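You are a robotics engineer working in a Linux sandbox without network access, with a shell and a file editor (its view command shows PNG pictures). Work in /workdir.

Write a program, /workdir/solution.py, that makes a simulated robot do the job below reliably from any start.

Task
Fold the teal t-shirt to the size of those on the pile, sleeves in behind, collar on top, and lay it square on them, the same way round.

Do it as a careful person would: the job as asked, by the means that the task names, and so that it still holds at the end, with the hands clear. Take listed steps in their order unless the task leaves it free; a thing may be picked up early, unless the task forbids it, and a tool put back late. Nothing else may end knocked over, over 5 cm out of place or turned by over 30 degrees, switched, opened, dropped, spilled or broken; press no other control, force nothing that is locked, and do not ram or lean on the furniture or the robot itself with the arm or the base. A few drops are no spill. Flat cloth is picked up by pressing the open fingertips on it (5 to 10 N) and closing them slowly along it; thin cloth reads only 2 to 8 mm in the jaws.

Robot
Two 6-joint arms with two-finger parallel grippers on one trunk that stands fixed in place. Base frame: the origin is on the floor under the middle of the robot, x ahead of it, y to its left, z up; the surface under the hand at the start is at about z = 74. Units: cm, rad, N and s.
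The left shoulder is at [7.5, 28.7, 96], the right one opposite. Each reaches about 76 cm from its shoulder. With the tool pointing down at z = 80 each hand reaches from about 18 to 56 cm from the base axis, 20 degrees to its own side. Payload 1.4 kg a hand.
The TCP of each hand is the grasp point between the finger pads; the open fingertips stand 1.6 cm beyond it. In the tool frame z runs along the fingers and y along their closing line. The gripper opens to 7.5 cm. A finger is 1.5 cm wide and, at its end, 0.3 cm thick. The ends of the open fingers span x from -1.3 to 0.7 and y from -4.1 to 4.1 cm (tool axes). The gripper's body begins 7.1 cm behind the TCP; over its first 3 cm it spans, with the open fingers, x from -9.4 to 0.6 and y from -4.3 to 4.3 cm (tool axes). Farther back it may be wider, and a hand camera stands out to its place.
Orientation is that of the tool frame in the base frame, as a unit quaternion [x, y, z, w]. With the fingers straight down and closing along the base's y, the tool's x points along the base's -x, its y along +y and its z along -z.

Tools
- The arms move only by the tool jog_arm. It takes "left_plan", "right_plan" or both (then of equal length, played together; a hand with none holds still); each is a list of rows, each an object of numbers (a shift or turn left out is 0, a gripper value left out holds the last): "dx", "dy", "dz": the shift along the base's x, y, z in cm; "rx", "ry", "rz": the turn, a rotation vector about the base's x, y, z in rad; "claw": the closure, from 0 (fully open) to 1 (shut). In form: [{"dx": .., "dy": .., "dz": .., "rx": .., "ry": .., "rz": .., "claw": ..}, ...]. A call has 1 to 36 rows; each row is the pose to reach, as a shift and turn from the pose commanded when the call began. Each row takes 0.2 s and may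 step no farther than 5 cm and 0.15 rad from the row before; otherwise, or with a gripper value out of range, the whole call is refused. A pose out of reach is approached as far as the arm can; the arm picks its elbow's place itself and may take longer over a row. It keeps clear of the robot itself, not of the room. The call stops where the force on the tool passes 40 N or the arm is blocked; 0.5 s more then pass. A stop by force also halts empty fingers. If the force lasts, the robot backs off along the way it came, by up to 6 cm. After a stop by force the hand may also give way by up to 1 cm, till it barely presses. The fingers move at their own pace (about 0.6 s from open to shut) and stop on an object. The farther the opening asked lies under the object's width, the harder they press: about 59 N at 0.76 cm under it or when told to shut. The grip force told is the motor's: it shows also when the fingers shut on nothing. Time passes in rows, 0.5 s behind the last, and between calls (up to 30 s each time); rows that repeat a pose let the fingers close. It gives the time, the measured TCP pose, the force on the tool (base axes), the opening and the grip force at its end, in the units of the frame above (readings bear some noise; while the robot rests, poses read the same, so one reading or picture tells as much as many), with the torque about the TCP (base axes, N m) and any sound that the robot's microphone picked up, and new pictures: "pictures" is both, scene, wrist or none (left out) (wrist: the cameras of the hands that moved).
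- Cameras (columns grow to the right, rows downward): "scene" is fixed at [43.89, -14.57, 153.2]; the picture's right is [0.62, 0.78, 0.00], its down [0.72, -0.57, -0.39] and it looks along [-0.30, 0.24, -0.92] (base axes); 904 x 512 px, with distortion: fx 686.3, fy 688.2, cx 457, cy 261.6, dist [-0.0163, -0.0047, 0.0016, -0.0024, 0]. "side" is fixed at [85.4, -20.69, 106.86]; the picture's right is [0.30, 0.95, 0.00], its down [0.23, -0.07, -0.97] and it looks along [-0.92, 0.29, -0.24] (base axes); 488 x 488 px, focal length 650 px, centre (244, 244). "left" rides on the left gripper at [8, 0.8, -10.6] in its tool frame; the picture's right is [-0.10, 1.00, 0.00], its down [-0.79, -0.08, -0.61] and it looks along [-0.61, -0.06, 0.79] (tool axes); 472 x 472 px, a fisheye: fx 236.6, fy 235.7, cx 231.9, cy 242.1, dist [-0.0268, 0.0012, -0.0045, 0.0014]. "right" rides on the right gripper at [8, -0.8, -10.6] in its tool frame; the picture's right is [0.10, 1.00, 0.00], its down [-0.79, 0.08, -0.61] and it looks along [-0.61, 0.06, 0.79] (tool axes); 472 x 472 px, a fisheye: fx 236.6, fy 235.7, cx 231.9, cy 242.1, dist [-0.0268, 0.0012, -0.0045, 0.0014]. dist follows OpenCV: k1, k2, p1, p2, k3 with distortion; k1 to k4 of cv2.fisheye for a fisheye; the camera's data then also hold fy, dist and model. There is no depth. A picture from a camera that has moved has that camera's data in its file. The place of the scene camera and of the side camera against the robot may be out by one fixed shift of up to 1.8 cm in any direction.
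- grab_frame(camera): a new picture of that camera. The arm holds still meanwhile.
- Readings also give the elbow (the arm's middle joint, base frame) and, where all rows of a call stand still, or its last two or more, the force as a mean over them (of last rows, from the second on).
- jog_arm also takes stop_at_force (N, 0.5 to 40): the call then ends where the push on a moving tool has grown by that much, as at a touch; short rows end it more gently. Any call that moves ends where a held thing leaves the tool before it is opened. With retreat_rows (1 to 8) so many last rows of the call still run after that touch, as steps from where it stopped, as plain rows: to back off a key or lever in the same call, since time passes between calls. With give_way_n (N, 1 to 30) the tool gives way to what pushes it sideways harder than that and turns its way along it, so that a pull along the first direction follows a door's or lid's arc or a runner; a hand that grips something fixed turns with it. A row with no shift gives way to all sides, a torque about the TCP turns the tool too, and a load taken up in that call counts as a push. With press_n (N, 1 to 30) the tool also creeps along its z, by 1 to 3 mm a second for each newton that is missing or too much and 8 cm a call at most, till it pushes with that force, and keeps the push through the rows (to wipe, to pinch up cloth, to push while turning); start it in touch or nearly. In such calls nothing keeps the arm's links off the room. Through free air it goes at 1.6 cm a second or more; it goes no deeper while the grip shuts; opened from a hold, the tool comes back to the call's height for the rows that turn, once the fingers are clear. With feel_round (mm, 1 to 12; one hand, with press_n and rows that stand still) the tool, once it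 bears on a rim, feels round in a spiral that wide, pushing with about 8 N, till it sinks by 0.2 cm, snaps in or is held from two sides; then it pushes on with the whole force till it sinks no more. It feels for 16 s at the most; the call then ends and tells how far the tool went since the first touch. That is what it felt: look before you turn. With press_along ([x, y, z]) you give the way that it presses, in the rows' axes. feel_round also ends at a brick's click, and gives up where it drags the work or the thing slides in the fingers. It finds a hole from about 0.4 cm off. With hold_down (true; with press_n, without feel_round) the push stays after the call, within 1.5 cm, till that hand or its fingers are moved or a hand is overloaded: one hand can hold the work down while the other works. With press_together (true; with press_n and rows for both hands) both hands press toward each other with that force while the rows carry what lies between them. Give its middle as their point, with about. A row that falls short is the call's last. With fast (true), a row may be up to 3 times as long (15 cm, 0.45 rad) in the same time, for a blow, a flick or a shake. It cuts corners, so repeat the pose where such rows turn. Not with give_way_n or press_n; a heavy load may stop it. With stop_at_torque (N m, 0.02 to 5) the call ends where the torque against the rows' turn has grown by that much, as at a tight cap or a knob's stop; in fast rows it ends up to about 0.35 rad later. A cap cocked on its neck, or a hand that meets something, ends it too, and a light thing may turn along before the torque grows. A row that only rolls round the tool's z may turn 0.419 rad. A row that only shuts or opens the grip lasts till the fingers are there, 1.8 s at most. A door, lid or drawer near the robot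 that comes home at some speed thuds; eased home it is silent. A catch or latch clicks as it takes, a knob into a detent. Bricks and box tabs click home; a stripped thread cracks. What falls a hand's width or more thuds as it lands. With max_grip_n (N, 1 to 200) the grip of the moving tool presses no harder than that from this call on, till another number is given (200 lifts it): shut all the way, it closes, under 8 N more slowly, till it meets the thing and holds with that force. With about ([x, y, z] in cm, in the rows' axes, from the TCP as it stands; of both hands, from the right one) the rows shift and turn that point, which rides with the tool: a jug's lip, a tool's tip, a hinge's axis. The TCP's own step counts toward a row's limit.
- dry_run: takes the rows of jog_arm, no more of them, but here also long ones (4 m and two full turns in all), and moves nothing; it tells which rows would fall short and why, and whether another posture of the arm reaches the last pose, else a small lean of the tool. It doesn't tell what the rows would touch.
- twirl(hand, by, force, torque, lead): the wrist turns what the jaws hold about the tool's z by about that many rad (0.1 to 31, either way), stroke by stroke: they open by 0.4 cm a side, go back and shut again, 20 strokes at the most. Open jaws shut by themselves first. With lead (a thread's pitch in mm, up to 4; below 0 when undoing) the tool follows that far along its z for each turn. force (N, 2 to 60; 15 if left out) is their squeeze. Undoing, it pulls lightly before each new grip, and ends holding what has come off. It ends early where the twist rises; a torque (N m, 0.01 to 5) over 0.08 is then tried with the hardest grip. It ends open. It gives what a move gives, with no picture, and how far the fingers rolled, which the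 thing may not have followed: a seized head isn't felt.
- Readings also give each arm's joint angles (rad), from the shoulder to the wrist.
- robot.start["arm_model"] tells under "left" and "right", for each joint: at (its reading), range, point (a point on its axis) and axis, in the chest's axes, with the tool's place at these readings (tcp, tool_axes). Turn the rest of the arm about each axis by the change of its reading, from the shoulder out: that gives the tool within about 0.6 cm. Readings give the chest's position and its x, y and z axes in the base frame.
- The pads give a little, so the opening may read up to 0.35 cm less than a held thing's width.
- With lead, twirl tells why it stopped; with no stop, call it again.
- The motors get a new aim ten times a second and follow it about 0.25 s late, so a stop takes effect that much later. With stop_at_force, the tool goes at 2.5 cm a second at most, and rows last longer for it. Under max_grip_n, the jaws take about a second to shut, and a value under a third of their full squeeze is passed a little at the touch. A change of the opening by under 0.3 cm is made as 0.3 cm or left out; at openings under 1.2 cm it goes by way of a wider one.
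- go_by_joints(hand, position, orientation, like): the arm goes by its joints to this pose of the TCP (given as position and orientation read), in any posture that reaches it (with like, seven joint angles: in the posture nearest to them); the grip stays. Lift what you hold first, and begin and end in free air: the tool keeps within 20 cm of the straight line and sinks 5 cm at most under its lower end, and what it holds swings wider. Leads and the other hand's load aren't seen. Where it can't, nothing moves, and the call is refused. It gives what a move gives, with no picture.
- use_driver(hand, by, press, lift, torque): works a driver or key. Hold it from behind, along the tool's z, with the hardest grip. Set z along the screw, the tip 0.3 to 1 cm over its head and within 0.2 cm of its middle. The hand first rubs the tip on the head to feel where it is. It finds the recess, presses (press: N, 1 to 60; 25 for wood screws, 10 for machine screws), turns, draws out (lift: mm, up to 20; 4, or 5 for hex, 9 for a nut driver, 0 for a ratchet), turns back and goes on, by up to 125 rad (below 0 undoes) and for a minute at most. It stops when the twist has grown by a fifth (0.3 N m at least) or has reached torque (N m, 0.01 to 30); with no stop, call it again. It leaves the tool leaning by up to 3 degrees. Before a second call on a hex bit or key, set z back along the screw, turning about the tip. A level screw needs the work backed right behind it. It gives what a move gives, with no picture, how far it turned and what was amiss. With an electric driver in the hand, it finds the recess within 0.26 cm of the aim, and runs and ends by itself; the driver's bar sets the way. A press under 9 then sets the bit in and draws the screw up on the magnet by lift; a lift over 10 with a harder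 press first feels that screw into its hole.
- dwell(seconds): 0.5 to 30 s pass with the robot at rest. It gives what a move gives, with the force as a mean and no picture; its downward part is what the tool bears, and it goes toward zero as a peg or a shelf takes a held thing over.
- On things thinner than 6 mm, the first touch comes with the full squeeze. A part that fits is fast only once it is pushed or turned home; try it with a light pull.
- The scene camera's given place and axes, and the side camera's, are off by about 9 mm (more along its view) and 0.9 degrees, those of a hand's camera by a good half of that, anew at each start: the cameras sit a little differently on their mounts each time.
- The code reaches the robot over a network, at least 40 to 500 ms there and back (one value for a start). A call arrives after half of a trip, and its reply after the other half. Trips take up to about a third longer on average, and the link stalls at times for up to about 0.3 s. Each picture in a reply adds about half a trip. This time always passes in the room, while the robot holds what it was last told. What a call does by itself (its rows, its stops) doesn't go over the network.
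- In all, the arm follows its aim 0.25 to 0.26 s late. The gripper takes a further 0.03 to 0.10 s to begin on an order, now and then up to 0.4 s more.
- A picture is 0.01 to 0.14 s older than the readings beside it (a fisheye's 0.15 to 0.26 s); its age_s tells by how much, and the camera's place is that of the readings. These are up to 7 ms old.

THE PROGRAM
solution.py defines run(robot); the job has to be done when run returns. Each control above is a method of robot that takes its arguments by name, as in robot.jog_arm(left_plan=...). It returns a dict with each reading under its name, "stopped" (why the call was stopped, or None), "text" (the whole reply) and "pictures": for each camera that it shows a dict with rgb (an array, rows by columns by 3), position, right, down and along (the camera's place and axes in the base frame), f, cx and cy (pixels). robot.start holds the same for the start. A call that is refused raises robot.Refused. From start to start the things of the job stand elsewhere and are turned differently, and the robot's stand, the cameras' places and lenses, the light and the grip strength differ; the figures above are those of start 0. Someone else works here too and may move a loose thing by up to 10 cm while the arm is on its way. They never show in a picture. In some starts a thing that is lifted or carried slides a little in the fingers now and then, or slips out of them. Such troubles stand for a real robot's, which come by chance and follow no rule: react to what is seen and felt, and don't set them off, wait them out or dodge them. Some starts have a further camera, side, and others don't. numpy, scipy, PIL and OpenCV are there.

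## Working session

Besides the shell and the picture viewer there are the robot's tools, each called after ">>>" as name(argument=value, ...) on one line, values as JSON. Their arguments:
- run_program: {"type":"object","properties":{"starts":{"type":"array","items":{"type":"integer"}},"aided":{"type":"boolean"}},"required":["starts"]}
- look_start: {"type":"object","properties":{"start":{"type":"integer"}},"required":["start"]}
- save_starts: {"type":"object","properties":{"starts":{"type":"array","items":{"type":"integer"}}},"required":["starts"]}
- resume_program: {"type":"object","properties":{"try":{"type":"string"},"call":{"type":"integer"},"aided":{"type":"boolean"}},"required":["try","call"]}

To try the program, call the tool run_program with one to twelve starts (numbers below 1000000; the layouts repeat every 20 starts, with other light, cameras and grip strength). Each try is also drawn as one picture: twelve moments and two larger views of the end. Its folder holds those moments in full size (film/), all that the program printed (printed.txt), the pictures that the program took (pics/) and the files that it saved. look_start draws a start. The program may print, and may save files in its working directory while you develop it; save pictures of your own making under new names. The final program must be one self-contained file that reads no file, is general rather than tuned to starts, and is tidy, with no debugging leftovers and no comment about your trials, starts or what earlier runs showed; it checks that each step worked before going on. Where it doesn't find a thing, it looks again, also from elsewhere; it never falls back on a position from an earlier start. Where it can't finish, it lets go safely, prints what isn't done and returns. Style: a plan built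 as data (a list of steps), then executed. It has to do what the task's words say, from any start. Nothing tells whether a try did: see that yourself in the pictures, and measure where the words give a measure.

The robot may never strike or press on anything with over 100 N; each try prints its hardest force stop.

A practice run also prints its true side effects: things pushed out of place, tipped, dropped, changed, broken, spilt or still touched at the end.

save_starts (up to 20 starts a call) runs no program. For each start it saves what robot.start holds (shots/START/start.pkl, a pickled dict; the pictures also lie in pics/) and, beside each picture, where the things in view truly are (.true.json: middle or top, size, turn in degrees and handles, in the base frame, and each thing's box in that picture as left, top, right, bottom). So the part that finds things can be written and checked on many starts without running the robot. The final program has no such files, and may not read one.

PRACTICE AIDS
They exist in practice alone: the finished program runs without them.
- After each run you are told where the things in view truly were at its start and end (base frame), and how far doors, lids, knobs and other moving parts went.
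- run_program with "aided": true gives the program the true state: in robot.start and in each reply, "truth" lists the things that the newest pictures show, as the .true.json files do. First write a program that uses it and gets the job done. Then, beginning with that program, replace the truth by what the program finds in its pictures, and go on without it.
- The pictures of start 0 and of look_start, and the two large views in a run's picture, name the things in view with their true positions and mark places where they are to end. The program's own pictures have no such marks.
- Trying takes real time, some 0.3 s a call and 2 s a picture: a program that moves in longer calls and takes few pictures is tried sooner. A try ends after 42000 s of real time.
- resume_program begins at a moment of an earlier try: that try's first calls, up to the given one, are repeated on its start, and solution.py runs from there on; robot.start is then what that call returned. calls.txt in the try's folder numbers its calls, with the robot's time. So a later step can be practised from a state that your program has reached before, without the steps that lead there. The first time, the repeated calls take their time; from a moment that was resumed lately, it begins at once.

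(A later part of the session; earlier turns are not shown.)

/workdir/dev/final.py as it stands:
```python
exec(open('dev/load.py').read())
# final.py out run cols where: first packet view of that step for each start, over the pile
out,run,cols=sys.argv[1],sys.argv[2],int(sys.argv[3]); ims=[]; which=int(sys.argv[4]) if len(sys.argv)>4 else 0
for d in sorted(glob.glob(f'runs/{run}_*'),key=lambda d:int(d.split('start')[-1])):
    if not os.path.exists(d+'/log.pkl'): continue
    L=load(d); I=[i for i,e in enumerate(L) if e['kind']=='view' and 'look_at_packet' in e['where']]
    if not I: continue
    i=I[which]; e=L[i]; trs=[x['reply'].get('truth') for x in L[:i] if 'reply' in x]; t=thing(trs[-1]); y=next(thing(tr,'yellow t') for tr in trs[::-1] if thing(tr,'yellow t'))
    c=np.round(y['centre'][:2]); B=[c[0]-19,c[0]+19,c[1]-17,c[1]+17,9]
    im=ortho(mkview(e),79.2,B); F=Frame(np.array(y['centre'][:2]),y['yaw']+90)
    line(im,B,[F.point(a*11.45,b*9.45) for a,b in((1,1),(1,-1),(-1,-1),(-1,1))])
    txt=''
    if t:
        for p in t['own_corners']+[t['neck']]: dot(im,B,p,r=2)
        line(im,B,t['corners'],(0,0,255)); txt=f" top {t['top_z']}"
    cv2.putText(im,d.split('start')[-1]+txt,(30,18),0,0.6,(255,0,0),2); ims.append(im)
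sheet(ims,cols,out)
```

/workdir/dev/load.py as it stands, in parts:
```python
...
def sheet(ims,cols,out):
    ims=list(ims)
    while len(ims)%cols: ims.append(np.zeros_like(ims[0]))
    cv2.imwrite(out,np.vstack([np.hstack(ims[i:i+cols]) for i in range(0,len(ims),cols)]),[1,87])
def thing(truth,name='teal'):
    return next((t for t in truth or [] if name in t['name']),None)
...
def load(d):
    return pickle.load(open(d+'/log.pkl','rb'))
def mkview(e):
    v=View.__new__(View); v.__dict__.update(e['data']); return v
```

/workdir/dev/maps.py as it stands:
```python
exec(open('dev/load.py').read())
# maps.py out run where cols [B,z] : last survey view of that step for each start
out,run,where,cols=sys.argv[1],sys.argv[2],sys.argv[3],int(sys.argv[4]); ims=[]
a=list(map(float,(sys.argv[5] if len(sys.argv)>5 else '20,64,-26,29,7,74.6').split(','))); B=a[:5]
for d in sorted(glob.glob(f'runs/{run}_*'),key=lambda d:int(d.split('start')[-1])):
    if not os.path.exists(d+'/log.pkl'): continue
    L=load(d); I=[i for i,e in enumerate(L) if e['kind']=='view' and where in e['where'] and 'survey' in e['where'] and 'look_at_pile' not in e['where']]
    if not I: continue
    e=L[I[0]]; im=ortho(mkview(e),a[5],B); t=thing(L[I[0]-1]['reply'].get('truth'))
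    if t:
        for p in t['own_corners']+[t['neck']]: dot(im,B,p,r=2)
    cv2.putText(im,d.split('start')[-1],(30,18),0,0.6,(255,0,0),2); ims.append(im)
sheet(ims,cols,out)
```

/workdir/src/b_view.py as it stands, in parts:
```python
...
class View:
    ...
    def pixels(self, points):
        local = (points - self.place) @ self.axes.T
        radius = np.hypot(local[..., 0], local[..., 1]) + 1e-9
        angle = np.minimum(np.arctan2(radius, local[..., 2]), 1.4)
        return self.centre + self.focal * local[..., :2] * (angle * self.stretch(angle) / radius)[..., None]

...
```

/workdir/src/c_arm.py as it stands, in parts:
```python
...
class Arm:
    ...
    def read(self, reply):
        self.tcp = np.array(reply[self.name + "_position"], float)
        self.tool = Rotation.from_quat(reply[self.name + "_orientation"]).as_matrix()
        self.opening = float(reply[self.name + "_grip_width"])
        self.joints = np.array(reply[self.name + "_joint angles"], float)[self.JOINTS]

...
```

>>> run_program(starts=[3124,3149,3172,3195,3202,3236,3258,3260,3293,3319,3330,3347], aided=true)

```text
start 3124: the program ran to its end; ended at 137 s after 61 calls; force stops 0; side effects: tee pile was pushed out of place; picture: runs/023_start3124/film.png
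truly, at the start (base frame, cm): teal t-shirt middle [39.6, -1.8, 75.2], its own corners (two of the hem, then the upper outer ends) [[47.1, 15.1, 75.1], [42.6, 12.4, 74.2], [54.1, 2.6, 74.8], [41.0, -11.5, 74.6]], the middle of its top edge [40.8, -19.5, 74.2], 47% lying open; folded yellow t-shirt middle [38.6, -40.8, 77.1], turned -78.0 degrees; folded white t-shirt middle [38.5, -39.9, 75.0], turned -80.0 degrees
truly, at the end (base frame, cm): teal t-shirt middle [34.2, -29.2, 79.7], its own corners (two of the hem, then the upper outer ends) [[30.0, -20.6, 78.3], [37.6, -31.4, 78.3], [31.4, -28.1, 79.2], [34.2, -25.2, 78.3]], the middle of its top edge [46.2, -26.8, 78.5], 30% lying open; folded yellow t-shirt middle [37.0, -26.4, 77.1], turned -85.0 degrees; folded white t-shirt middle [36.9, -25.9, 75.0], turned -86.0 degrees

start 3149: the program ran to its end; ended at 118 s after 56 calls; force stops 0; side effects: tee pile was pushed out of place; picture: runs/023_start3149/film.png
truly, at the start (base frame, cm): teal t-shirt middle [42.6, 7.1, 75.2], its own corners (two of the hem, then the upper outer ends) [[46.1, 25.3, 75.1], [42.3, 21.6, 74.2], [55.7, 14.7, 74.8], [46.2, -2.0, 74.6]], the middle of its top edge [47.8, -9.8, 74.2], 47% lying open; folded yellow t-shirt middle [47.8, -35.4, 77.1], turned -77.0 degrees; folded white t-shirt middle [47.7, -34.5, 75.0], turned -79.0 degrees
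truly, at the end (base frame, cm): teal t-shirt middle [42.7, -25.6, 79.9], its own corners (two of the hem, then the upper outer ends) [[47.2, -18.6, 78.3], [35.1, -21.3, 78.0], [41.9, -35.1, 78.4], [45.9, -24.3, 78.2]], the middle of its top edge [49.5, -27.1, 81.3], 25% lying open; folded yellow t-shirt middle [44.3, -26.9, 77.1], turned -68.0 degrees; folded white t-shirt middle [44.2, -27.3, 75.0], turned -70.0 degrees; wooden cruet stand middle [73.6, -29.0, 75.3], turned 90.0 degrees

start 3172: the program ran to its end; ended at 146 s after 70 calls; force stops 0; side effects: tee pile was pushed out of place; picture: runs/023_start3172/film.png
truly, at the start (base frame, cm): teal t-shirt middle [30.5, -2.2, 75.2], its own corners (two of the hem, then the upper outer ends) [[37.9, 14.8, 75.1], [33.4, 12.0, 74.2], [44.9, 2.4, 74.9], [32.0, -11.8, 74.6]], the middle of its top edge [31.9, -19.9, 74.2], 47% lying open; folded yellow t-shirt middle [38.1, -39.6, 77.1], turned -104.0 degrees; folded white t-shirt middle [38.0, -39.4, 75.0], turned -106.0 degrees
truly, at the end (base frame, cm): teal t-shirt middle [39.4, -31.0, 79.9], its own corners (two of the hem, then the upper outer ends) [[30.8, -41.5, 74.2], [44.1, -35.4, 78.7], [37.4, -35.1, 78.3], [38.1, -21.6, 78.2]], the middle of its top edge [48.4, -25.9, 79.1], 30% lying open; folded yellow t-shirt middle [39.6, -28.1, 77.1], turned -78.0 degrees; folded white t-shirt middle [39.6, -27.8, 75.0], turned -81.0 degrees

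start 3195: the program ran to its end; ended at 136 s after 56 calls; force stops 0; side effects: tee pile was pushed out of place; picture: runs/023_start3195/film.png
truly, at the start (base frame, cm): teal t-shirt middle [37.8, 2.6, 75.2], its own corners (two of the hem, then the upper outer ends) [[47.2, 18.6, 75.1], [42.4, 16.4, 74.2], [52.7, 5.3, 74.9], [38.1, -7.2, 74.6]], the middle of its top edge [37.0, -15.1, 74.2], 47% lying open; folded yellow t-shirt middle [40.2, -36.1, 77.1], turned -91.0 degrees; folded white t-shirt middle [40.0, -36.0, 75.0], turned -94.0 degrees
truly, at the end (base frame, cm): teal t-shirt middle [38.8, -30.9, 79.7], its own corners (two of the hem, then the upper outer ends) [[42.7, -25.7, 79.3], [44.1, -31.4, 79.0], [40.7, -25.1, 79.2], [41.1, -30.0, 80.2]], the middle of its top edge [48.7, -28.1, 78.4], 28% lying open; folded yellow t-shirt middle [39.9, -29.1, 77.1], turned -77.0 degrees; folded white t-shirt middle [39.8, -28.1, 75.0], turned -79.0 degrees

start 3202: the program ran to its end; ended at 110 s after 56 calls; force stops 0; side effects: tee pile was pushed out of place; picture: runs/023_start3202/film.png
truly, at the start (base frame, cm): teal t-shirt middle [46.5, -1.5, 75.2], its own corners (two of the hem, then the upper outer ends) [[50.9, 16.5, 75.1], [46.9, 13.0, 74.2], [59.9, 5.4, 74.8], [49.7, -10.7, 74.6]], the middle of its top edge [50.9, -18.7, 74.2], 47% lying open; folded yellow t-shirt middle [42.2, -40.6, 77.1], turned -84.0 degrees; folded white t-shirt middle [42.2, -39.9, 75.0], turned -87.0 degrees
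truly, at the end (base frame, cm): teal t-shirt middle [37.5, -29.1, 80.0], its own corners (two of the hem, then the upper outer ends) [[39.3, -25.6, 78.3], [41.8, -30.3, 78.9], [39.4, -29.4, 78.2], [39.7, -26.3, 78.4]], the middle of its top edge [48.6, -27.9, 78.3], 29% lying open; folded yellow t-shirt middle [40.8, -27.5, 77.1], turned -83.0 degrees; folded white t-shirt middle [40.9, -26.9, 75.0], turned -83.0 degrees

start 3236: the program ran to its end; ended at 135 s after 61 calls; force stops 0; side effects: tee pile was pushed out of place; picture: runs/023_start3236/film.png
truly, at the start (base frame, cm): teal t-shirt middle [31.4, 3.2, 75.2], its own corners (two of the hem, then the upper outer ends) [[38.2, 20.4, 75.1], [33.8, 17.5, 74.2], [45.7, 8.2, 74.8], [33.2, -6.4, 74.6]], the middle of its top edge [33.4, -14.4, 74.2], 47% lying open; folded yellow t-shirt middle [38.2, -41.2, 77.1], turned -76.0 degrees; folded white t-shirt middle [38.0, -40.3, 75.0], turned -78.0 degrees; wooden cruet stand middle [63.6, -34.0, 75.3], turned 90.0 degrees
truly, at the end (base frame, cm): teal t-shirt middle [37.1, -29.3, 80.0], its own corners (two of the hem, then the upper outer ends) [[33.0, -33.4, 78.3], [42.1, -27.9, 78.3], [41.5, -32.3, 81.8], [35.8, -26.8, 78.3]], the middle of its top edge [48.1, -27.5, 78.3], 28% lying open; folded yellow t-shirt middle [37.4, -26.5, 77.1], turned -84.0 degrees; folded white t-shirt middle [37.2, -26.1, 75.0], turned -85.0 degrees; bread basket middle [69.0, 34.0, 76.0], turned 90.0 degrees; wooden cruet stand middle [63.6, -34.0, 75.3], turned 90.0 degrees

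start 3258: the program ran to its end; ended at 105 s after 56 calls; force stops 0; side effects: tee pile was pushed out of place; picture: runs/023_start3258/film.png
truly, at the start (base frame, cm): teal t-shirt middle [46.9, 3.5, 75.2], its own corners (two of the hem, then the upper outer ends) [[50.9, 21.6, 75.1], [47.0, 18.0, 74.2], [60.2, 10.7, 74.8], [50.2, -5.7, 74.6]], the middle of its top edge [51.6, -13.6, 74.2], 47% lying open; folded yellow t-shirt middle [41.9, -34.5, 77.1], turned -84.0 degrees; folded white t-shirt middle [41.9, -33.8, 75.0], turned -86.0 degrees
truly, at the end (base frame, cm): teal t-shirt middle [40.5, -31.7, 80.0], its own corners (two of the hem, then the upper outer ends) [[43.9, -27.5, 79.0], [44.7, -33.3, 79.3], [42.8, -26.2, 79.1], [43.4, -32.2, 79.7]], the middle of its top edge [47.9, -29.6, 78.5], 25% lying open; folded yellow t-shirt middle [41.0, -29.1, 77.1], turned -74.0 degrees; folded white t-shirt middle [40.9, -28.5, 75.0], turned -75.0 degrees

start 3260: the program ran to its end; ended at 124 s after 61 calls; force stops 0; side effects: tee pile was pushed out of place; picture: runs/023_start3260/film.png
truly, at the start (base frame, cm): teal t-shirt middle [39.4, 2.7, 75.2], its own corners (two of the hem, then the upper outer ends) [[42.2, 21.0, 75.1], [38.6, 17.2, 74.2], [52.2, 10.8, 74.9], [43.3, -6.2, 74.6]], the middle of its top edge [45.2, -14.0, 74.2], 47% lying open; folded yellow t-shirt middle [45.3, -38.8, 77.1], turned -101.0 degrees; folded white t-shirt middle [45.1, -38.8, 75.0], turned -104.0 degrees
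truly, at the end (base frame, cm): teal t-shirt middle [43.9, -26.6, 79.8], its own corners (two of the hem, then the upper outer ends) [[46.8, -22.9, 79.3], [47.2, -26.3, 80.0], [46.8, -18.8, 79.2], [46.8, -26.3, 81.2]], the middle of its top edge [55.3, -23.5, 78.3], 29% lying open; folded yellow t-shirt middle [44.3, -26.1, 77.1], turned -63.0 degrees; folded white t-shirt middle [44.4, -26.4, 75.0], turned -69.0 degrees; wooden cruet stand middle [73.6, -34.0, 75.3], turned 90.0 degrees

start 3293: the program ran to its end; ended at 50 s after 26 calls; force stops 0; side effects: none; picture: runs/023_start3293/film.png
truly, at the start (base frame, cm): teal t-shirt middle [47.9, -3.9, 75.2], its own corners (two of the hem, then the upper outer ends) [[57.4, 12.0, 75.1], [52.6, 9.8, 74.2], [62.8, -1.2, 74.9], [48.2, -13.7, 74.6]], the middle of its top edge [47.0, -21.6, 74.2], 47% lying open; folded yellow t-shirt middle [45.6, -40.3, 77.1], turned -91.0 degrees; folded white t-shirt middle [45.4, -40.1, 75.0], turned -93.0 degrees
truly, at the end (base frame, cm): teal t-shirt middle [35.4, 4.0, 74.8], its own corners (two of the hem, then the upper outer ends) [[34.1, 26.3, 75.6], [37.1, 25.2, 75.4], [29.8, -7.3, 76.9], [37.4, -4.3, 74.6]], the middle of its top edge [35.0, -15.2, 74.2], 50% lying open
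<run_path>.OutOfReach: the arms would be in each other's way

start 3319: the program ran to its end; ended at 118 s after 61 calls; force stops 0; side effects: tee pile was pushed out of place; picture: runs/023_start3319/film.png
truly, at the start (base frame, cm): teal t-shirt middle [36.5, 5.4, 75.2], its own corners (two of the hem, then the upper outer ends) [[45.9, 21.4, 75.1], [41.1, 19.2, 74.2], [51.4, 8.2, 74.8], [36.9, -4.4, 74.6]], the middle of its top edge [35.7, -12.3, 74.2], 47% lying open; folded yellow t-shirt middle [40.2, -39.7, 77.1], turned -112.0 degrees; folded white t-shirt middle [40.0, -38.9, 75.0], turned -114.0 degrees
truly, at the end (base frame, cm): teal t-shirt middle [38.7, -28.7, 80.0], its own corners (two of the hem, then the upper outer ends) [[43.8, -22.4, 78.3], [35.5, -24.6, 78.3], [39.9, -39.7, 75.8], [38.2, -27.6, 80.6]], the middle of its top edge [50.7, -25.8, 78.3], 30% lying open; folded yellow t-shirt middle [41.6, -27.9, 77.1], turned -70.0 degrees; folded white t-shirt middle [41.5, -27.6, 75.0], turned -75.0 degrees; wooden cruet stand middle [68.6, -34.0, 75.3], turned 90.0 degrees

start 3330: the program ran to its end; ended at 105 s after 56 calls; force stops 0; side effects: tee pile was pushed out of place; picture: runs/023_start3330/film.png
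truly, at the start (base frame, cm): teal t-shirt middle [33.3, 0.1, 75.2], its own corners (two of the hem, then the upper outer ends) [[39.2, 17.7, 75.1], [34.9, 14.5, 74.2], [47.3, 5.9, 74.8], [35.7, -9.4, 74.6]], the middle of its top edge [36.2, -17.4, 74.2], 48% lying open; folded yellow t-shirt middle [45.3, -40.6, 77.1], turned -74.0 degrees; folded white t-shirt middle [45.2, -39.9, 75.0], turned -76.0 degrees
truly, at the end (base frame, cm): teal t-shirt middle [38.4, -29.0, 79.9], its own corners (two of the hem, then the upper outer ends) [[43.5, -24.0, 78.3], [34.5, -28.7, 78.3], [38.5, -37.6, 78.2], [40.7, -28.9, 78.3]], the middle of its top edge [49.3, -26.2, 78.3], 29% lying open; folded yellow t-shirt middle [40.7, -28.7, 77.1], turned -69.0 degrees; folded white t-shirt middle [40.7, -29.0, 75.0], turned -71.0 degrees

start 3347: the program ran to its end; ended at 94 s after 51 calls; force stops 0; side effects: tee pile was pushed out of place; child tee is still touched; picture: runs/023_start3347/film.png
truly, at the start (base frame, cm): teal t-shirt middle [30.7, -2.2, 75.2], its own corners (two of the hem, then the upper outer ends) [[36.2, 15.5, 75.1], [32.0, 12.2, 74.2], [44.5, 3.9, 74.9], [33.3, -11.6, 74.6]], the middle of its top edge [34.0, -19.6, 74.2], 47% lying open; folded yellow t-shirt middle [32.5, -40.8, 77.1], turned -71.0 degrees; folded white t-shirt middle [32.3, -40.3, 75.0], turned -74.0 degrees; wooden cruet stand middle [63.6, -34.0, 75.3], turned 90.0 degrees; checked napkin middle [68.9, -0.5, 75.3], its own corners [[83.1, 14.2, 74.0], [57.3, 17.0, 74.0], [58.0, -17.0, 74.0], [74.2, -18.6, 74.0]], 65% lying open
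truly, at the end (base frame, cm): teal t-shirt middle [34.4, -0.2, 75.3], its own corners (two of the hem, then the upper outer ends) [[31.0, 6.4, 75.0], [33.6, 5.8, 75.1], [42.1, 2.1, 74.9], [31.4, 2.1, 74.7]], the middle of its top edge [35.5, 11.8, 74.2], 30% lying open; checked napkin middle [68.9, -0.5, 75.3], its own corners [[83.1, 14.2, 74.0], [57.3, 17.0, 74.0], [57.7, -16.9, 74.1], [74.2, -18.6, 74.0]], 65% lying open; folded white t-shirt middle [32.4, -20.2, 75.0], turned -95.0 degrees; folded yellow t-shirt middle [32.8, -19.9, 77.1], turned -95.0 degrees; bread basket middle [69.0, 34.0, 76.0], turned 90.0 degrees; wooden cruet stand middle [63.6, -34.0, 75.3], turned 90.0 degrees; yellow oil cruet middle [76.0, -30.5, 79.8], turned 90.0 degrees
<run_path>.Trouble: the fingers shut on nothing
```

```bash
cd /workdir; python3 dev/maps.py view/m.jpg 023 fold_in_half 4 20,52,-18,20,8,75.5; python3 dev/final.py view/f.jpg 023 4; for d in runs/023_*; do echo $d $(grep -h "# collar\|# held" $d/log.txt | tail -n +3 | sed "s/[{}']//g; s/widths: //; s/left: //; s/right: //"); done; grep -h "# dry" runs/023_start3293/log.txt | cut -c1-300;  grep -h "# half" runs/023_start3293/log.txt
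```

```text
runs/023_start3124 # held 0.33, 0.27 # collar length: 22.78, chest: 16.31 # held 0.39, 0.72
runs/023_start3149 # held 0.27, 0.37 # collar length: 21.67, chest: 15.01 # held 0.65, 0.71
runs/023_start3172 # held 0.3, 0.35 # collar length: 18.37, chest: 12.15 # collar length: 23.09, chest: 16.77 # held 0.41, 0.69
runs/023_start3195 # held 0.26, 0.36 # collar length: 23.23, chest: 16.15 # held 0.46, 0.68
runs/023_start3202 # held 0.46, 0.38 # collar length: 22.95, chest: 15.98 # held 0.43, 0.7
runs/023_start3236 # held 0.29, 0.34 # collar length: 21.0, chest: 15.5 # held 0.36, 0.88
runs/023_start3258 # held 0.29, 0.4 # collar length: 23.94, chest: 16.17 # held 0.79, 0.79
runs/023_start3260 # held 0.36, 0.4 # collar length: 22.23, chest: 14.67 # held 0.79, 0.76
runs/023_start3293
runs/023_start3319 # held 0.27, 0.3 # collar length: 22.74, chest: 16.52 # held 0.39, 0.39
runs/023_start3330 # held 0.29, 0.32 # collar length: 22.57, chest: 16.09 # held 0.4, 0.52
runs/023_start3347 # held 0.34, 0.27 # collar length: 26.42, chest: 19.56 # held 0.37, 0.0
  # dry {'text': "left hand would fall short: row 3, 4, 5, 6, 7, 8, 9, 10, 11 (row 3: the arm would meet the robot's body; short by 9.9 cm and 0.489 rad; another posture of the arm reaches the last pose)"}
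  # dry {'text': "left hand would fall short: row 3, 4, 5, 6, 7, 8, 9 (row 3: the arm would meet the robot's body; short by 6.2 cm and 0.297 rad; another posture of the arm reaches the last pose)"}
  # half {'frame': [[34.77, -16.25], 85.2], 'spots': {'left': [2.77, -9.18], 'right': [2.35, 8.07]}, 'hem': 42.48, 'drag': 17.08, 'land': 23.64}
```

View /workdir/view/m.jpg

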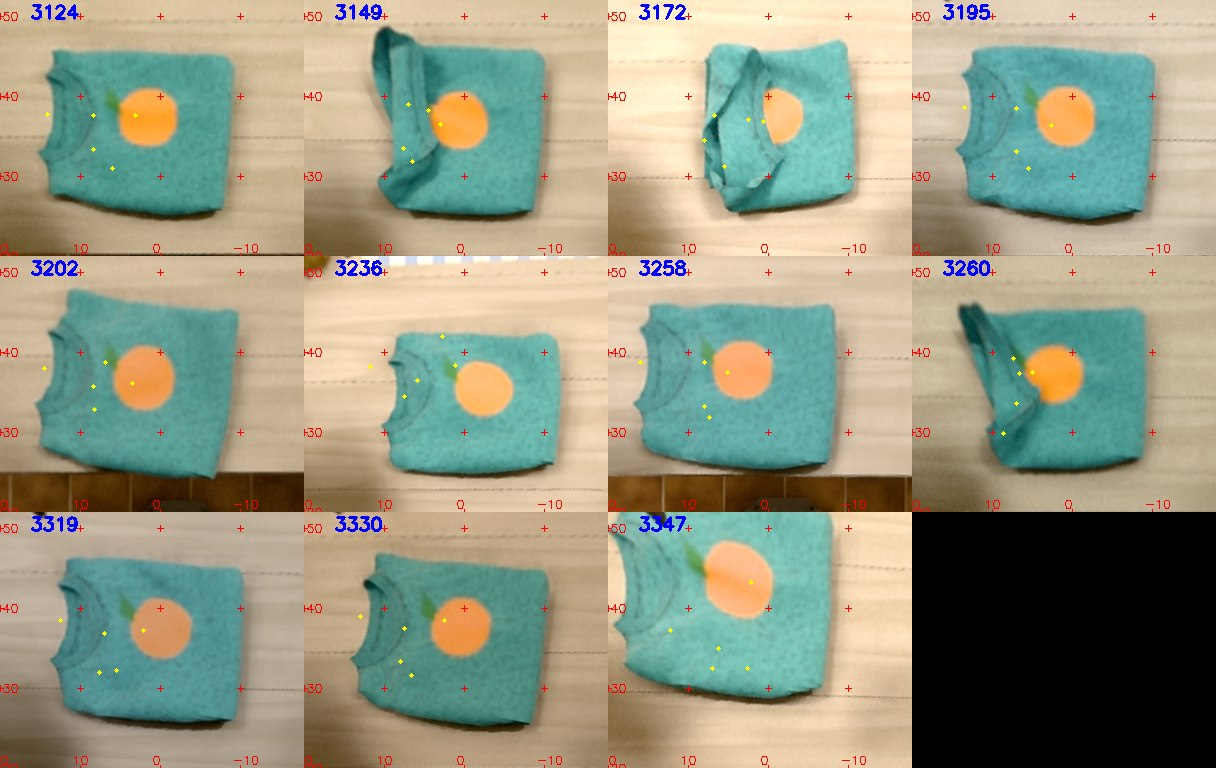

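View /workdir/view/f.jpg

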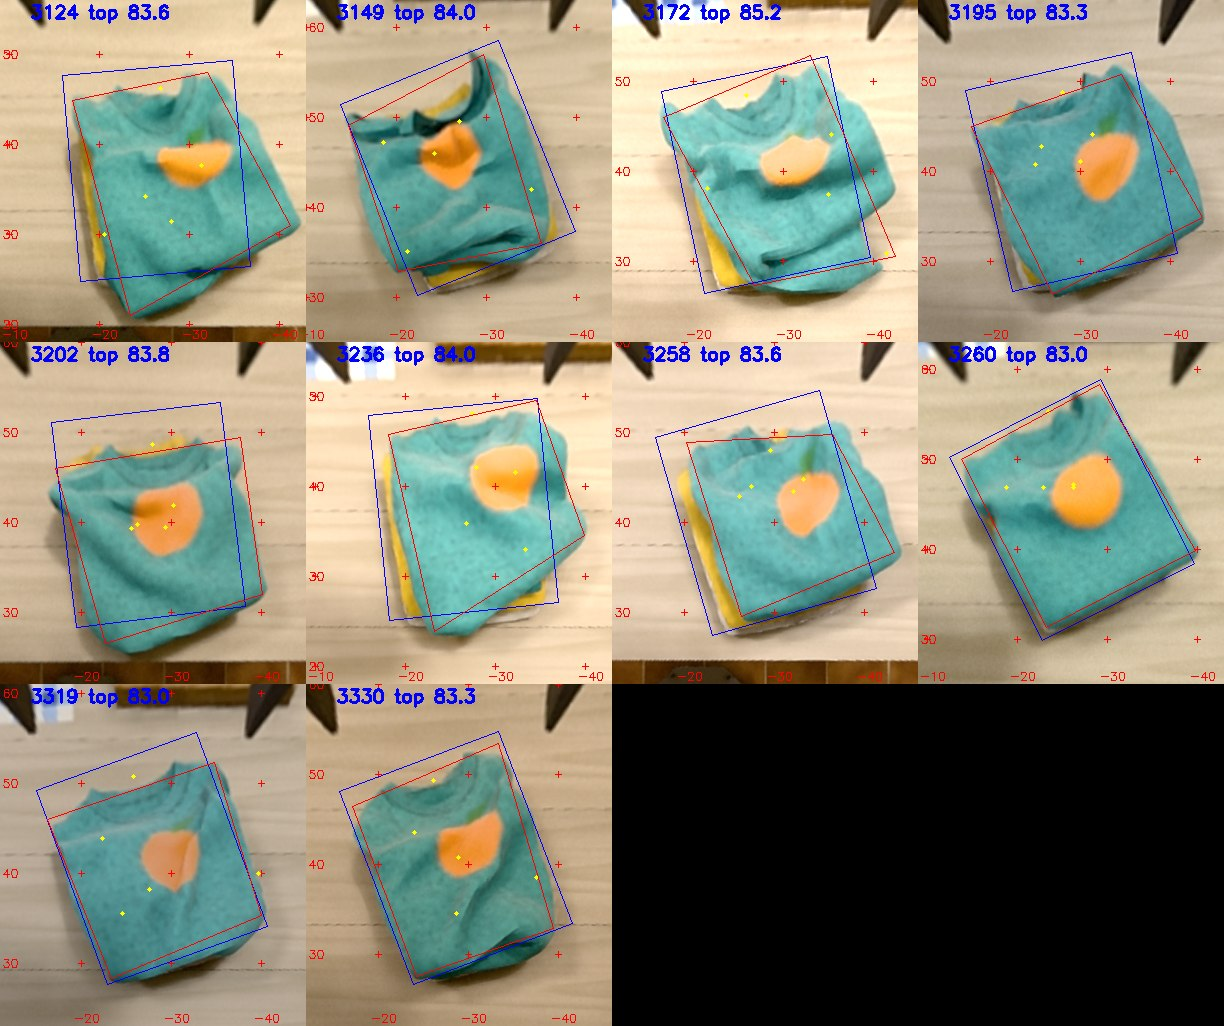

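```bash
cd /workdir; python3 dev/zw.py 290 right,scene 4,5,6,7,8 3258 3260 3195; cat > dev/q4.py <<'E'
exec(open('dev/load.py').read())
for d in sys.argv[1:]:
    L=load(glob.glob('runs/*'+d)[-1])
    for i,e in enumerate(L):
        if e['kind']=='view' and e['name']=='right':
            r=[x for x in L[:i] if 'reply' in x]
            if r: print(d,e['where'][:40],np.degrees(e['errors']),r[-1]['reply']['right_position'],np.array(r[-1]['reply']['right_joint angles']),e['data']['place']-e['data']['tcp'], np.degrees(np.arccos(-e['data']['axes'][2,2])).round(1))
E
python3 dev/q4.py 3347 3236
```

```text
Traceback (most recent call last):
  File "/workdir/dev/q4.py", line 7, in <module>
    if r: print(d,e['where'][:40],np.degrees(e['errors']),r[-1]['reply']['right_position'],np.array(r[-1]['reply']['right_joint angles']),e['data']['place']-e['data']['tcp'], np.degrees(np.arccos(-e['data']['axes'][2,2])).round(1))
                                                          ~~~~~~~~~~~~~~^^^^^^^^^^^^^^^^^^
KeyError: 'right_position'
```

View /workdir/view/s.jpg

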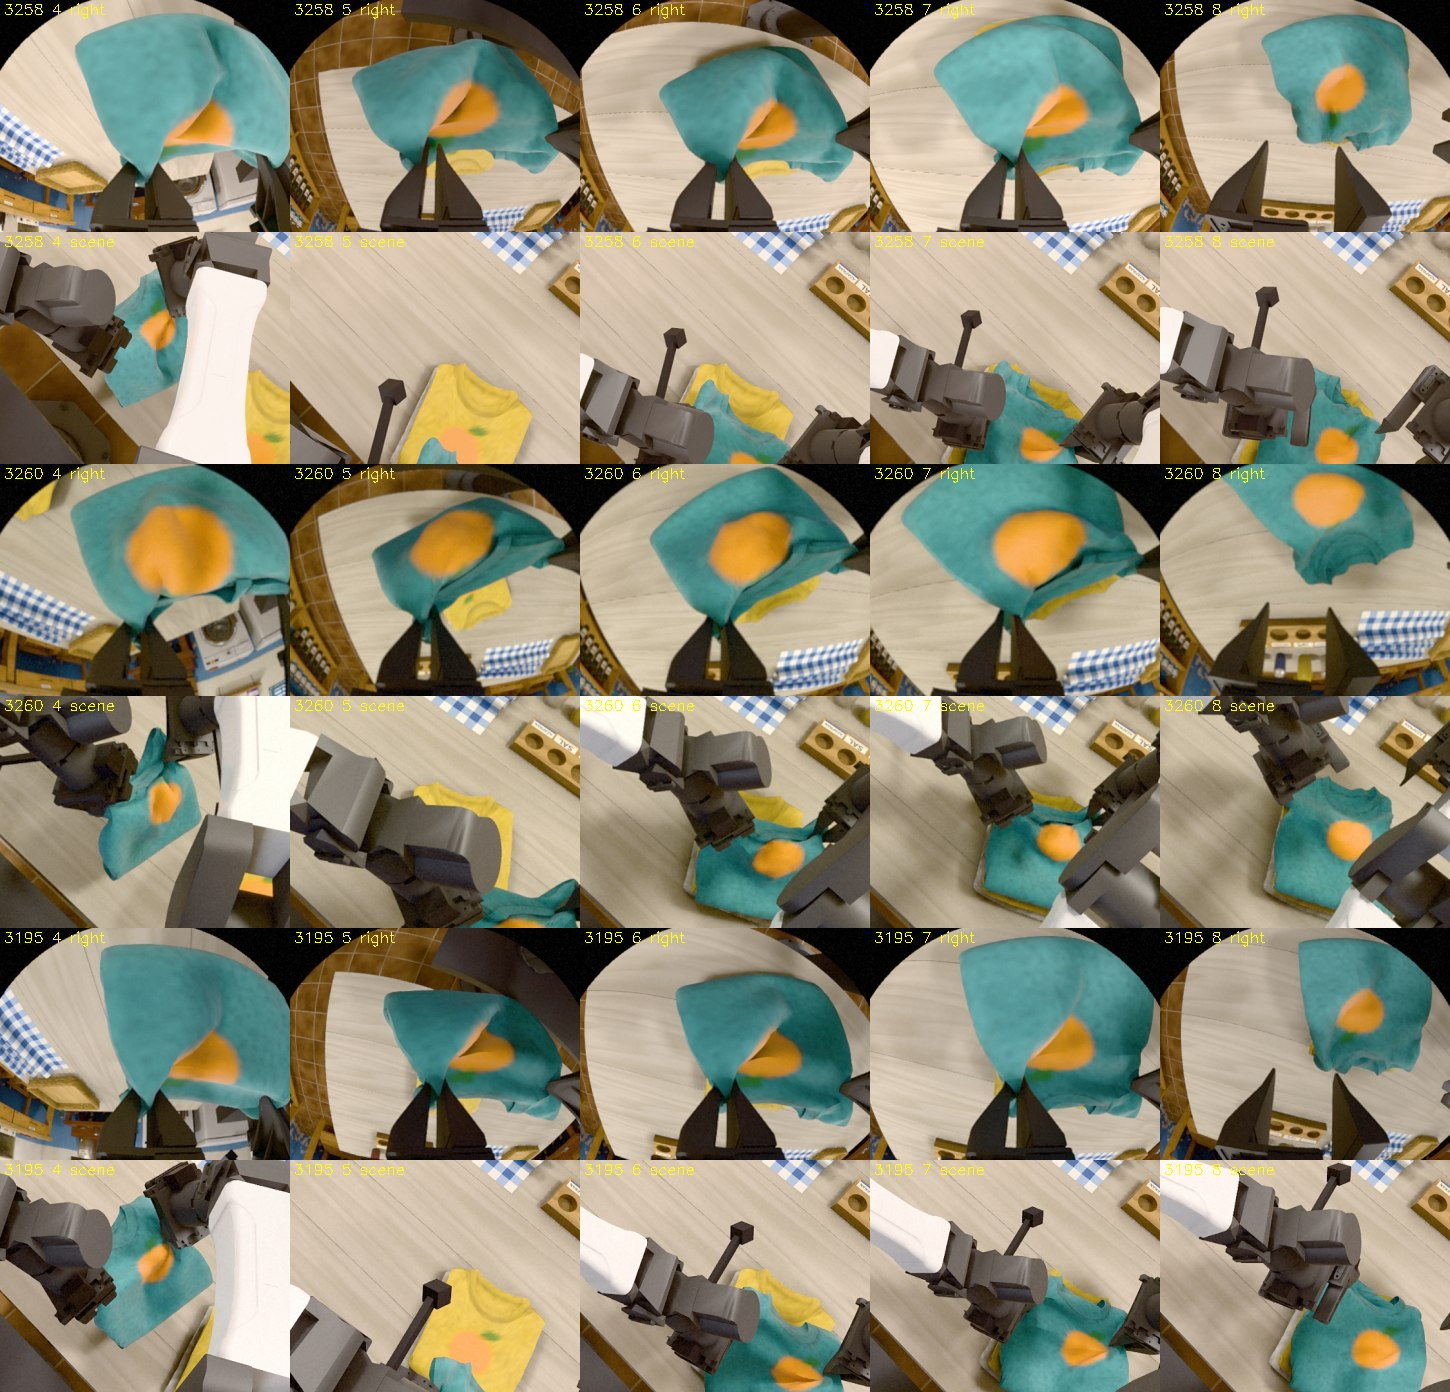

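```bash
cd /workdir; sed -i "s/if 'reply' in x\]/if 'reply' in x and x['kind']!='dry_run']/" dev/q4.py; python3 dev/q4.py 3347 3236 | cut -c1-210; python3 dev/maps.py view/m.jpg 023 fold_far_side 3 20,50,-20,32,8,75
```

```text
Traceback (most recent call last):
  File "/workdir/dev/q4.py", line 7, in <module>
    if r: print(d,e['where'][:40],np.degrees(e['errors']),r[-1]['reply']['right_position'],np.array(r[-1]['reply']['right_joint angles']),e['data']['place']-e['data']['tcp'], np.degrees(np.arccos(-e['data']['axes'][2,2])).round(1))
                                                          ~~~~~~~~~~~~~~^^^^^^^^^^^^^^^^^^
KeyError: 'right_position'
```

View /workdir/view/m.jpg

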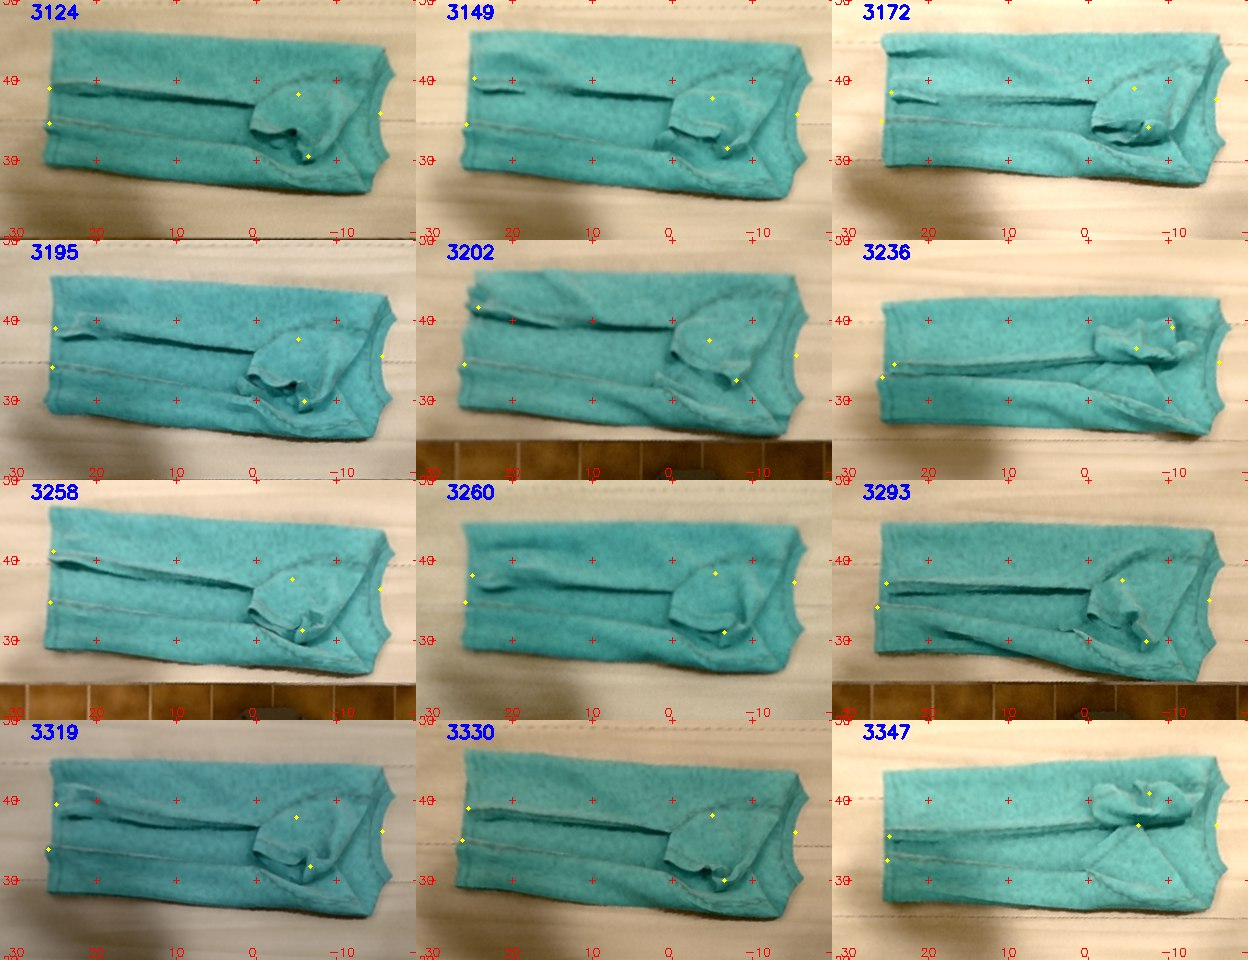

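```bash
cd /workdir; sed -i "s/if 'reply' in x and x\['kind'\]!='dry_run'\]/if 'right_position' in x.get('reply',{})]/" dev/q4.py; python3 dev/q4.py 3347 3236 | cut -c1-210; python3 - <<'E'
exec(open('dev/load.py').read())
L=load('runs/023_start3347')
e=[e for e in L if e['kind']=='grab_frame'][0]; print(list(e['reply'])); print(e['reply']['text'][:600]); print({k:v for k,v in e['reply']['pictures']['right'].items() if k!='rgb'})
E
```

```text
3347 find_things/look_at_pile/survey/view [-0.1 -4.2  1.4  2.3  0.1 -0. ] [33.91, -36.69, 100.63] [-0.2  0.   0.   1.7  1.2  1.5 -0.3] [-11.3  -0.9   8.2] 53.7
3347 find_things/look_at_shirt/survey/view [-0.1 -4.3  1.4  2.2  0.1 -0. ] [29.59, -4.12, 101.94] [0.9 0.3 0.  1.4 1.3 1.8 0.7] [-11.9  -2.3   7. ] 59.6
3347 lay_out/pinch/view [-0.1 -4.4  1.6  2.3  0.   0.1] [25.46, -23.72, 81.56] [ 0.5  0.1  0.   2.4  0.7  1.5 -1.2] [ 1.7 -8.3 11.1] 37.2
3347 lay_out/look_at_shirt/survey/view [-0.  -4.4  1.5  2.2  0.   0.1] [29.78, -4.44, 101.95] [0.9 0.2 0.  1.4 1.3 1.8 0.7] [-11.9  -2.2   7. ] 59.4
3347 fold_far_side/pinch/view [-0.  -4.4  1.7  2.3 -0.   0.2] [53.87, -7.68, 81.31] [ 0.4  1.   0.   1.   0.8  1.1 -0.9] [ -2.7 -12.8   4.9] 69.2
3347 fold_far_side/look_at_shirt/survey/view [-0.  -4.4  1.8  2.2 -0.1  0.2] [31.68, -2.41, 100.34] [0.8 0.5 0.  1.1 1.4 1.7 0.7] [-10.7  -2.2   8.8] 50.7
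3347 fold_in_half/pinch/view [-0.  -4.4  1.9  2.3 -0.1  0.2] [44.9, -15.84, 81.43] [ 0.3  0.6  0.   1.7  0.7  1.2 -1. ] [ -2.7 -12.    6.6] 61.3
3347 fold_in_half/look_at_shirt/survey/view [-0.  -4.4  1.8  2.2 -0.1  0.3] [31.5, -2.95, 99.6] [0.8 0.5 0.  1.2 1.4 1.7 0.7] [-10.5  -1.8   9.1] 48.6
3347 fold_in_half/look_at_shirt/survey/view [-0.  -4.5  1.9  2.2 -0.1  0.2] [27.29, -9.93, 102.25] [0.7 0.2 0.  1.4 1.5 1.6 0.7] [-10.2  -1.1   9.5] 46.8
3347 bring_pile_near/look_at_pile/survey/view [-0.  -4.5  1.9  2.3 -0.1  0.3] [28.26, -39.85, 101.18] [-0.4 -0.1  0.   1.8  1.3  1.4 -0.5] [-11.   -1.    8.6] 51.6
3347 bring_pile_near/look_at_pile/survey/view [-0.  -4.5  2.   2.3 -0.2  0.2] [32.68, -20.1, 101.15] [0.3 0.1 0.  1.6 1.3 1.6 0.3] [-10.9  -1.1   8.6] 51.3
3347 carry_over/pinch/view [-0.  -4.5  2.   2.4 -0.2  0.2] [51.72, 2.37, 81.39] [ 0.5  1.   0.   1.   0.7  1.  -0.8] [ -1.8 -13.5   3.1] 77.1
3236 find_things/look_at_pile/survey/view [-0.   3.2  0.4  0.3 -0.   0.2] [34.13, -37.68, 100.68] [-0.3 -0.   0.   1.8  1.1  1.5 -0.3] [-11.   -1.2   9.3] 52.2
3236 find_things/look_at_shirt/survey/view [-0.1  3.4  0.4  0.2  0.1  0.1] [28.69, -1.55, 102.92] [0.9 0.2 0.  1.4 1.2 1.9 0.8] [-11.9  -2.2   7.8] 59.4
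3236 lay_out/pinch/view [-0.   3.2  0.5  0.2  0.2  0.2] [23.81, -15.59, 81.82] [ 0.8  0.1  0.   2.4  0.6  1.6 -0.8] [ 1.2 -8.2 11.7] 37.6
3236 lay_out/look_at_shirt/survey/view [-0.1  3.3  0.5  0.1  0.2  0.2] [28.91, -1.87, 103.07] [0.9 0.2 0.  1.4 1.2 1.8 0.8] [-11.8  -2.2   7.8] 59.6
3236 fold_far_side/pinch/view [-0.1  3.3  0.6  0.1  0.2  0.2] [52.85, -8.1, 82.17] [ 0.4  1.   0.   1.   0.9  1.4 -0.8] [ -2.4 -10.9   9. ] 53.3
3236 fold_far_side/look_at_shirt/survey/view [-0.1  3.3  0.6  0.   0.2  0.2] [31.11, 0.33, 101.25] [0.9 0.4 0.  1.2 1.3 1.7 0.8] [-10.5  -2.2   9.6] 50.5
3236 fold_in_half/pinch/view [-0.1  3.3  0.5  0.   0.2  0.2] [41.97, -15.31, 82.48] [ 0.3  0.4  0.   2.   0.4  1.2 -0.9] [ -3.  -12.    7.3] 61.8
3236 fold_in_half/look_at_shirt/survey/view [-0.1  3.2  0.6  0.1  0.2  0.2] [31.04, -0.32, 101.58] [0.9 0.4 0.  1.2 1.3 1.7 0.8] [-10.5  -2.    9.6] 50.4
3236 bring_pile_near/look_at_pile/survey/view [-0.1  3.3  0.6  0.1  0.1  0.2] [32.74, -41.77, 101.88] [-0.4 -0.   0.   1.7  1.2  1.5 -0.4] [-10.7  -1.    9.5] 51.1
3236 bring_pile_near/look_at_pile/survey/view [-0.1  3.3  0.6  0.1  0.1  0.2] [34.05, -28.34, 102.31] [ 0.1 -0.1  0.   1.7  1.2  1.6  0. ] [-10.8  -1.1   9.4] 51.7
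3236 bring_pile_near/look_at_pile/survey/view [-0.1  3.3  0.6  0.2  0.1  0.2] [32.71, -25.36, 102.18] [ 0.2 -0.1  0.   1.8  1.2  1.6  0.2] [-10.9  -1.1   9.3] 51.8
3236 carry_over/pinch/view [-0.1  3.3  0.6  0.2  0.1  0.2] [40.46, 5.94, 82.76] [ 0.8  0.7  0.   1.4  0.5  1.3 -0.5] [ -2.2 -12.1   7.4] 61.1
3236 carry_over/look_at_packet/look_at_shirt/ [-0.1  3.4  0.6  0.2  0.1  0.2] [32.16, -26.1, 102.23] [ 0.1 -0.1  0.   1.8  1.2  1.6  0.1] [-10.8  -1.    9.4] 51.4
['stopped', 'text', 'taken', 'truth', 'pictures']
taken
{'position': array([ 23.9, -38.1, 109.3]), 'right': array([-0.1,  1. ,  0. ]), 'down': array([0.6, 0.1, 0.8]), 'along': array([ 0.8,  0.1, -0.6]), 'f': 236.6, 'cx': 231.9, 'cy': 242.1, 'fy': 235.7, 'dist': array([-0.,  0., -0.,  0.]), 'model': 'fisheye', 'age_s': 0.225}
```

```bash
cd /workdir; cat > dev/q5.py <<'E'
exec(open('dev/load.py').read())
for d in sys.argv[1:]:
    L=load(glob.glob('runs/*'+d)[-1]); last=None
    for i,e in enumerate(L):
        if e['kind']=='jog_arm': last=e['reply']
        if e['kind']=='grab_frame' and e['args']['camera']=='right' and 'survey' in e['where']:
            p=e['reply']['pictures']['right']; R=Rotation.from_quat(last['right_orientation']).as_matrix()
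            print(d,e['where'][:28],((p['position']-np.array(last['right_position']))@R).round(2),(p['along']@R*100).round(1),p['age_s'])
E
python3 dev/q5.py 3347 3236 | cut -c1-150; python3 - <<'E'
exec(open('dev/load.py').read())
ims=[]
for d in ('3347','3236','3124'):
    L=load(glob.glob('runs/023*'+d)[0])
    for w in ('fold_far_side','fold_in_half'):
        e=[e for e in L if e['kind']=='view' and w in e['where'] and 'survey' in e['where']][0]; v=mkview(e); im=np.ascontiguousarray(v.rgb[...,::-1])
        t=thing(L[[id(x) for x in L].index(id(e))-1]['reply']['truth'])
        for p in t['corners']+[t['neck']]: cv2.circle(im,tuple(map(int,v.pixels(np.array(p)))),3,(0,0,255),-1)
        ims.append(im[:380])
sheet([ims[i] for i in (0,2,4,1,3,5)],3,'view/s.jpg')
E
```

```text
3347 find_things/look_at_pile/sur [  8.   -0.8 -10.7] [-60.9   6.3  79.1] 0.225
3347 find_things/look_at_shirt/su [  8.   -0.9 -10.7] [-60.8   5.5  79.2] 0.208
3347 lay_out/look_at_shirt/survey [  8.   -0.9 -10.7] [-60.8   5.8  79.2] 0.207
3347 fold_far_side/look_at_shirt/ [  8.   -0.8 -10.7] [-60.8   5.6  79.2] 0.237
3347 fold_in_half/look_at_shirt/s [  8.2  -0.9 -10.6] [-59.9   5.   79.9] 0.223
3347 fold_in_half/look_at_shirt/s [  8.   -0.8 -10.7] [-60.9   5.8  79.1] 0.22
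3347 bring_pile_near/look_at_pile [  8.   -0.9 -10.7] [-60.9   6.4  79.1] 0.236
3347 bring_pile_near/look_at_pile [  8.   -0.9 -10.7] [-60.6   6.   79.3] 0.223
3236 find_things/look_at_pile/sur [  7.9  -0.8 -10.6] [-61.    6.1  79. ] 0.193
3236 find_things/look_at_shirt/su [  7.9  -0.8 -10.6] [-61.    5.4  79.1] 0.178
3236 lay_out/look_at_shirt/survey [  7.9  -0.8 -10.6] [-61.1   5.1  79. ] 0.184
3236 fold_far_side/look_at_shirt/ [  7.9  -0.7 -10.7] [-61.    5.2  79.1] 0.185
3236 fold_in_half/look_at_shirt/s [  7.9  -0.9 -10.7] [-60.8   5.4  79.3] 0.182
3236 bring_pile_near/look_at_pile [  7.8  -0.9 -10.6] [-61.    6.7  78.9] 0.183
3236 bring_pile_near/look_at_pile [  7.9  -0.9 -10.6] [-60.9   6.   79.1] 0.174
3236 bring_pile_near/look_at_pile [  7.9  -0.9 -10.7] [-61.    6.1  79. ] 0.172
3236 carry_over/look_at_packet/lo [  7.9  -0.9 -10.7] [-60.9   5.8  79.1] 0.171
```

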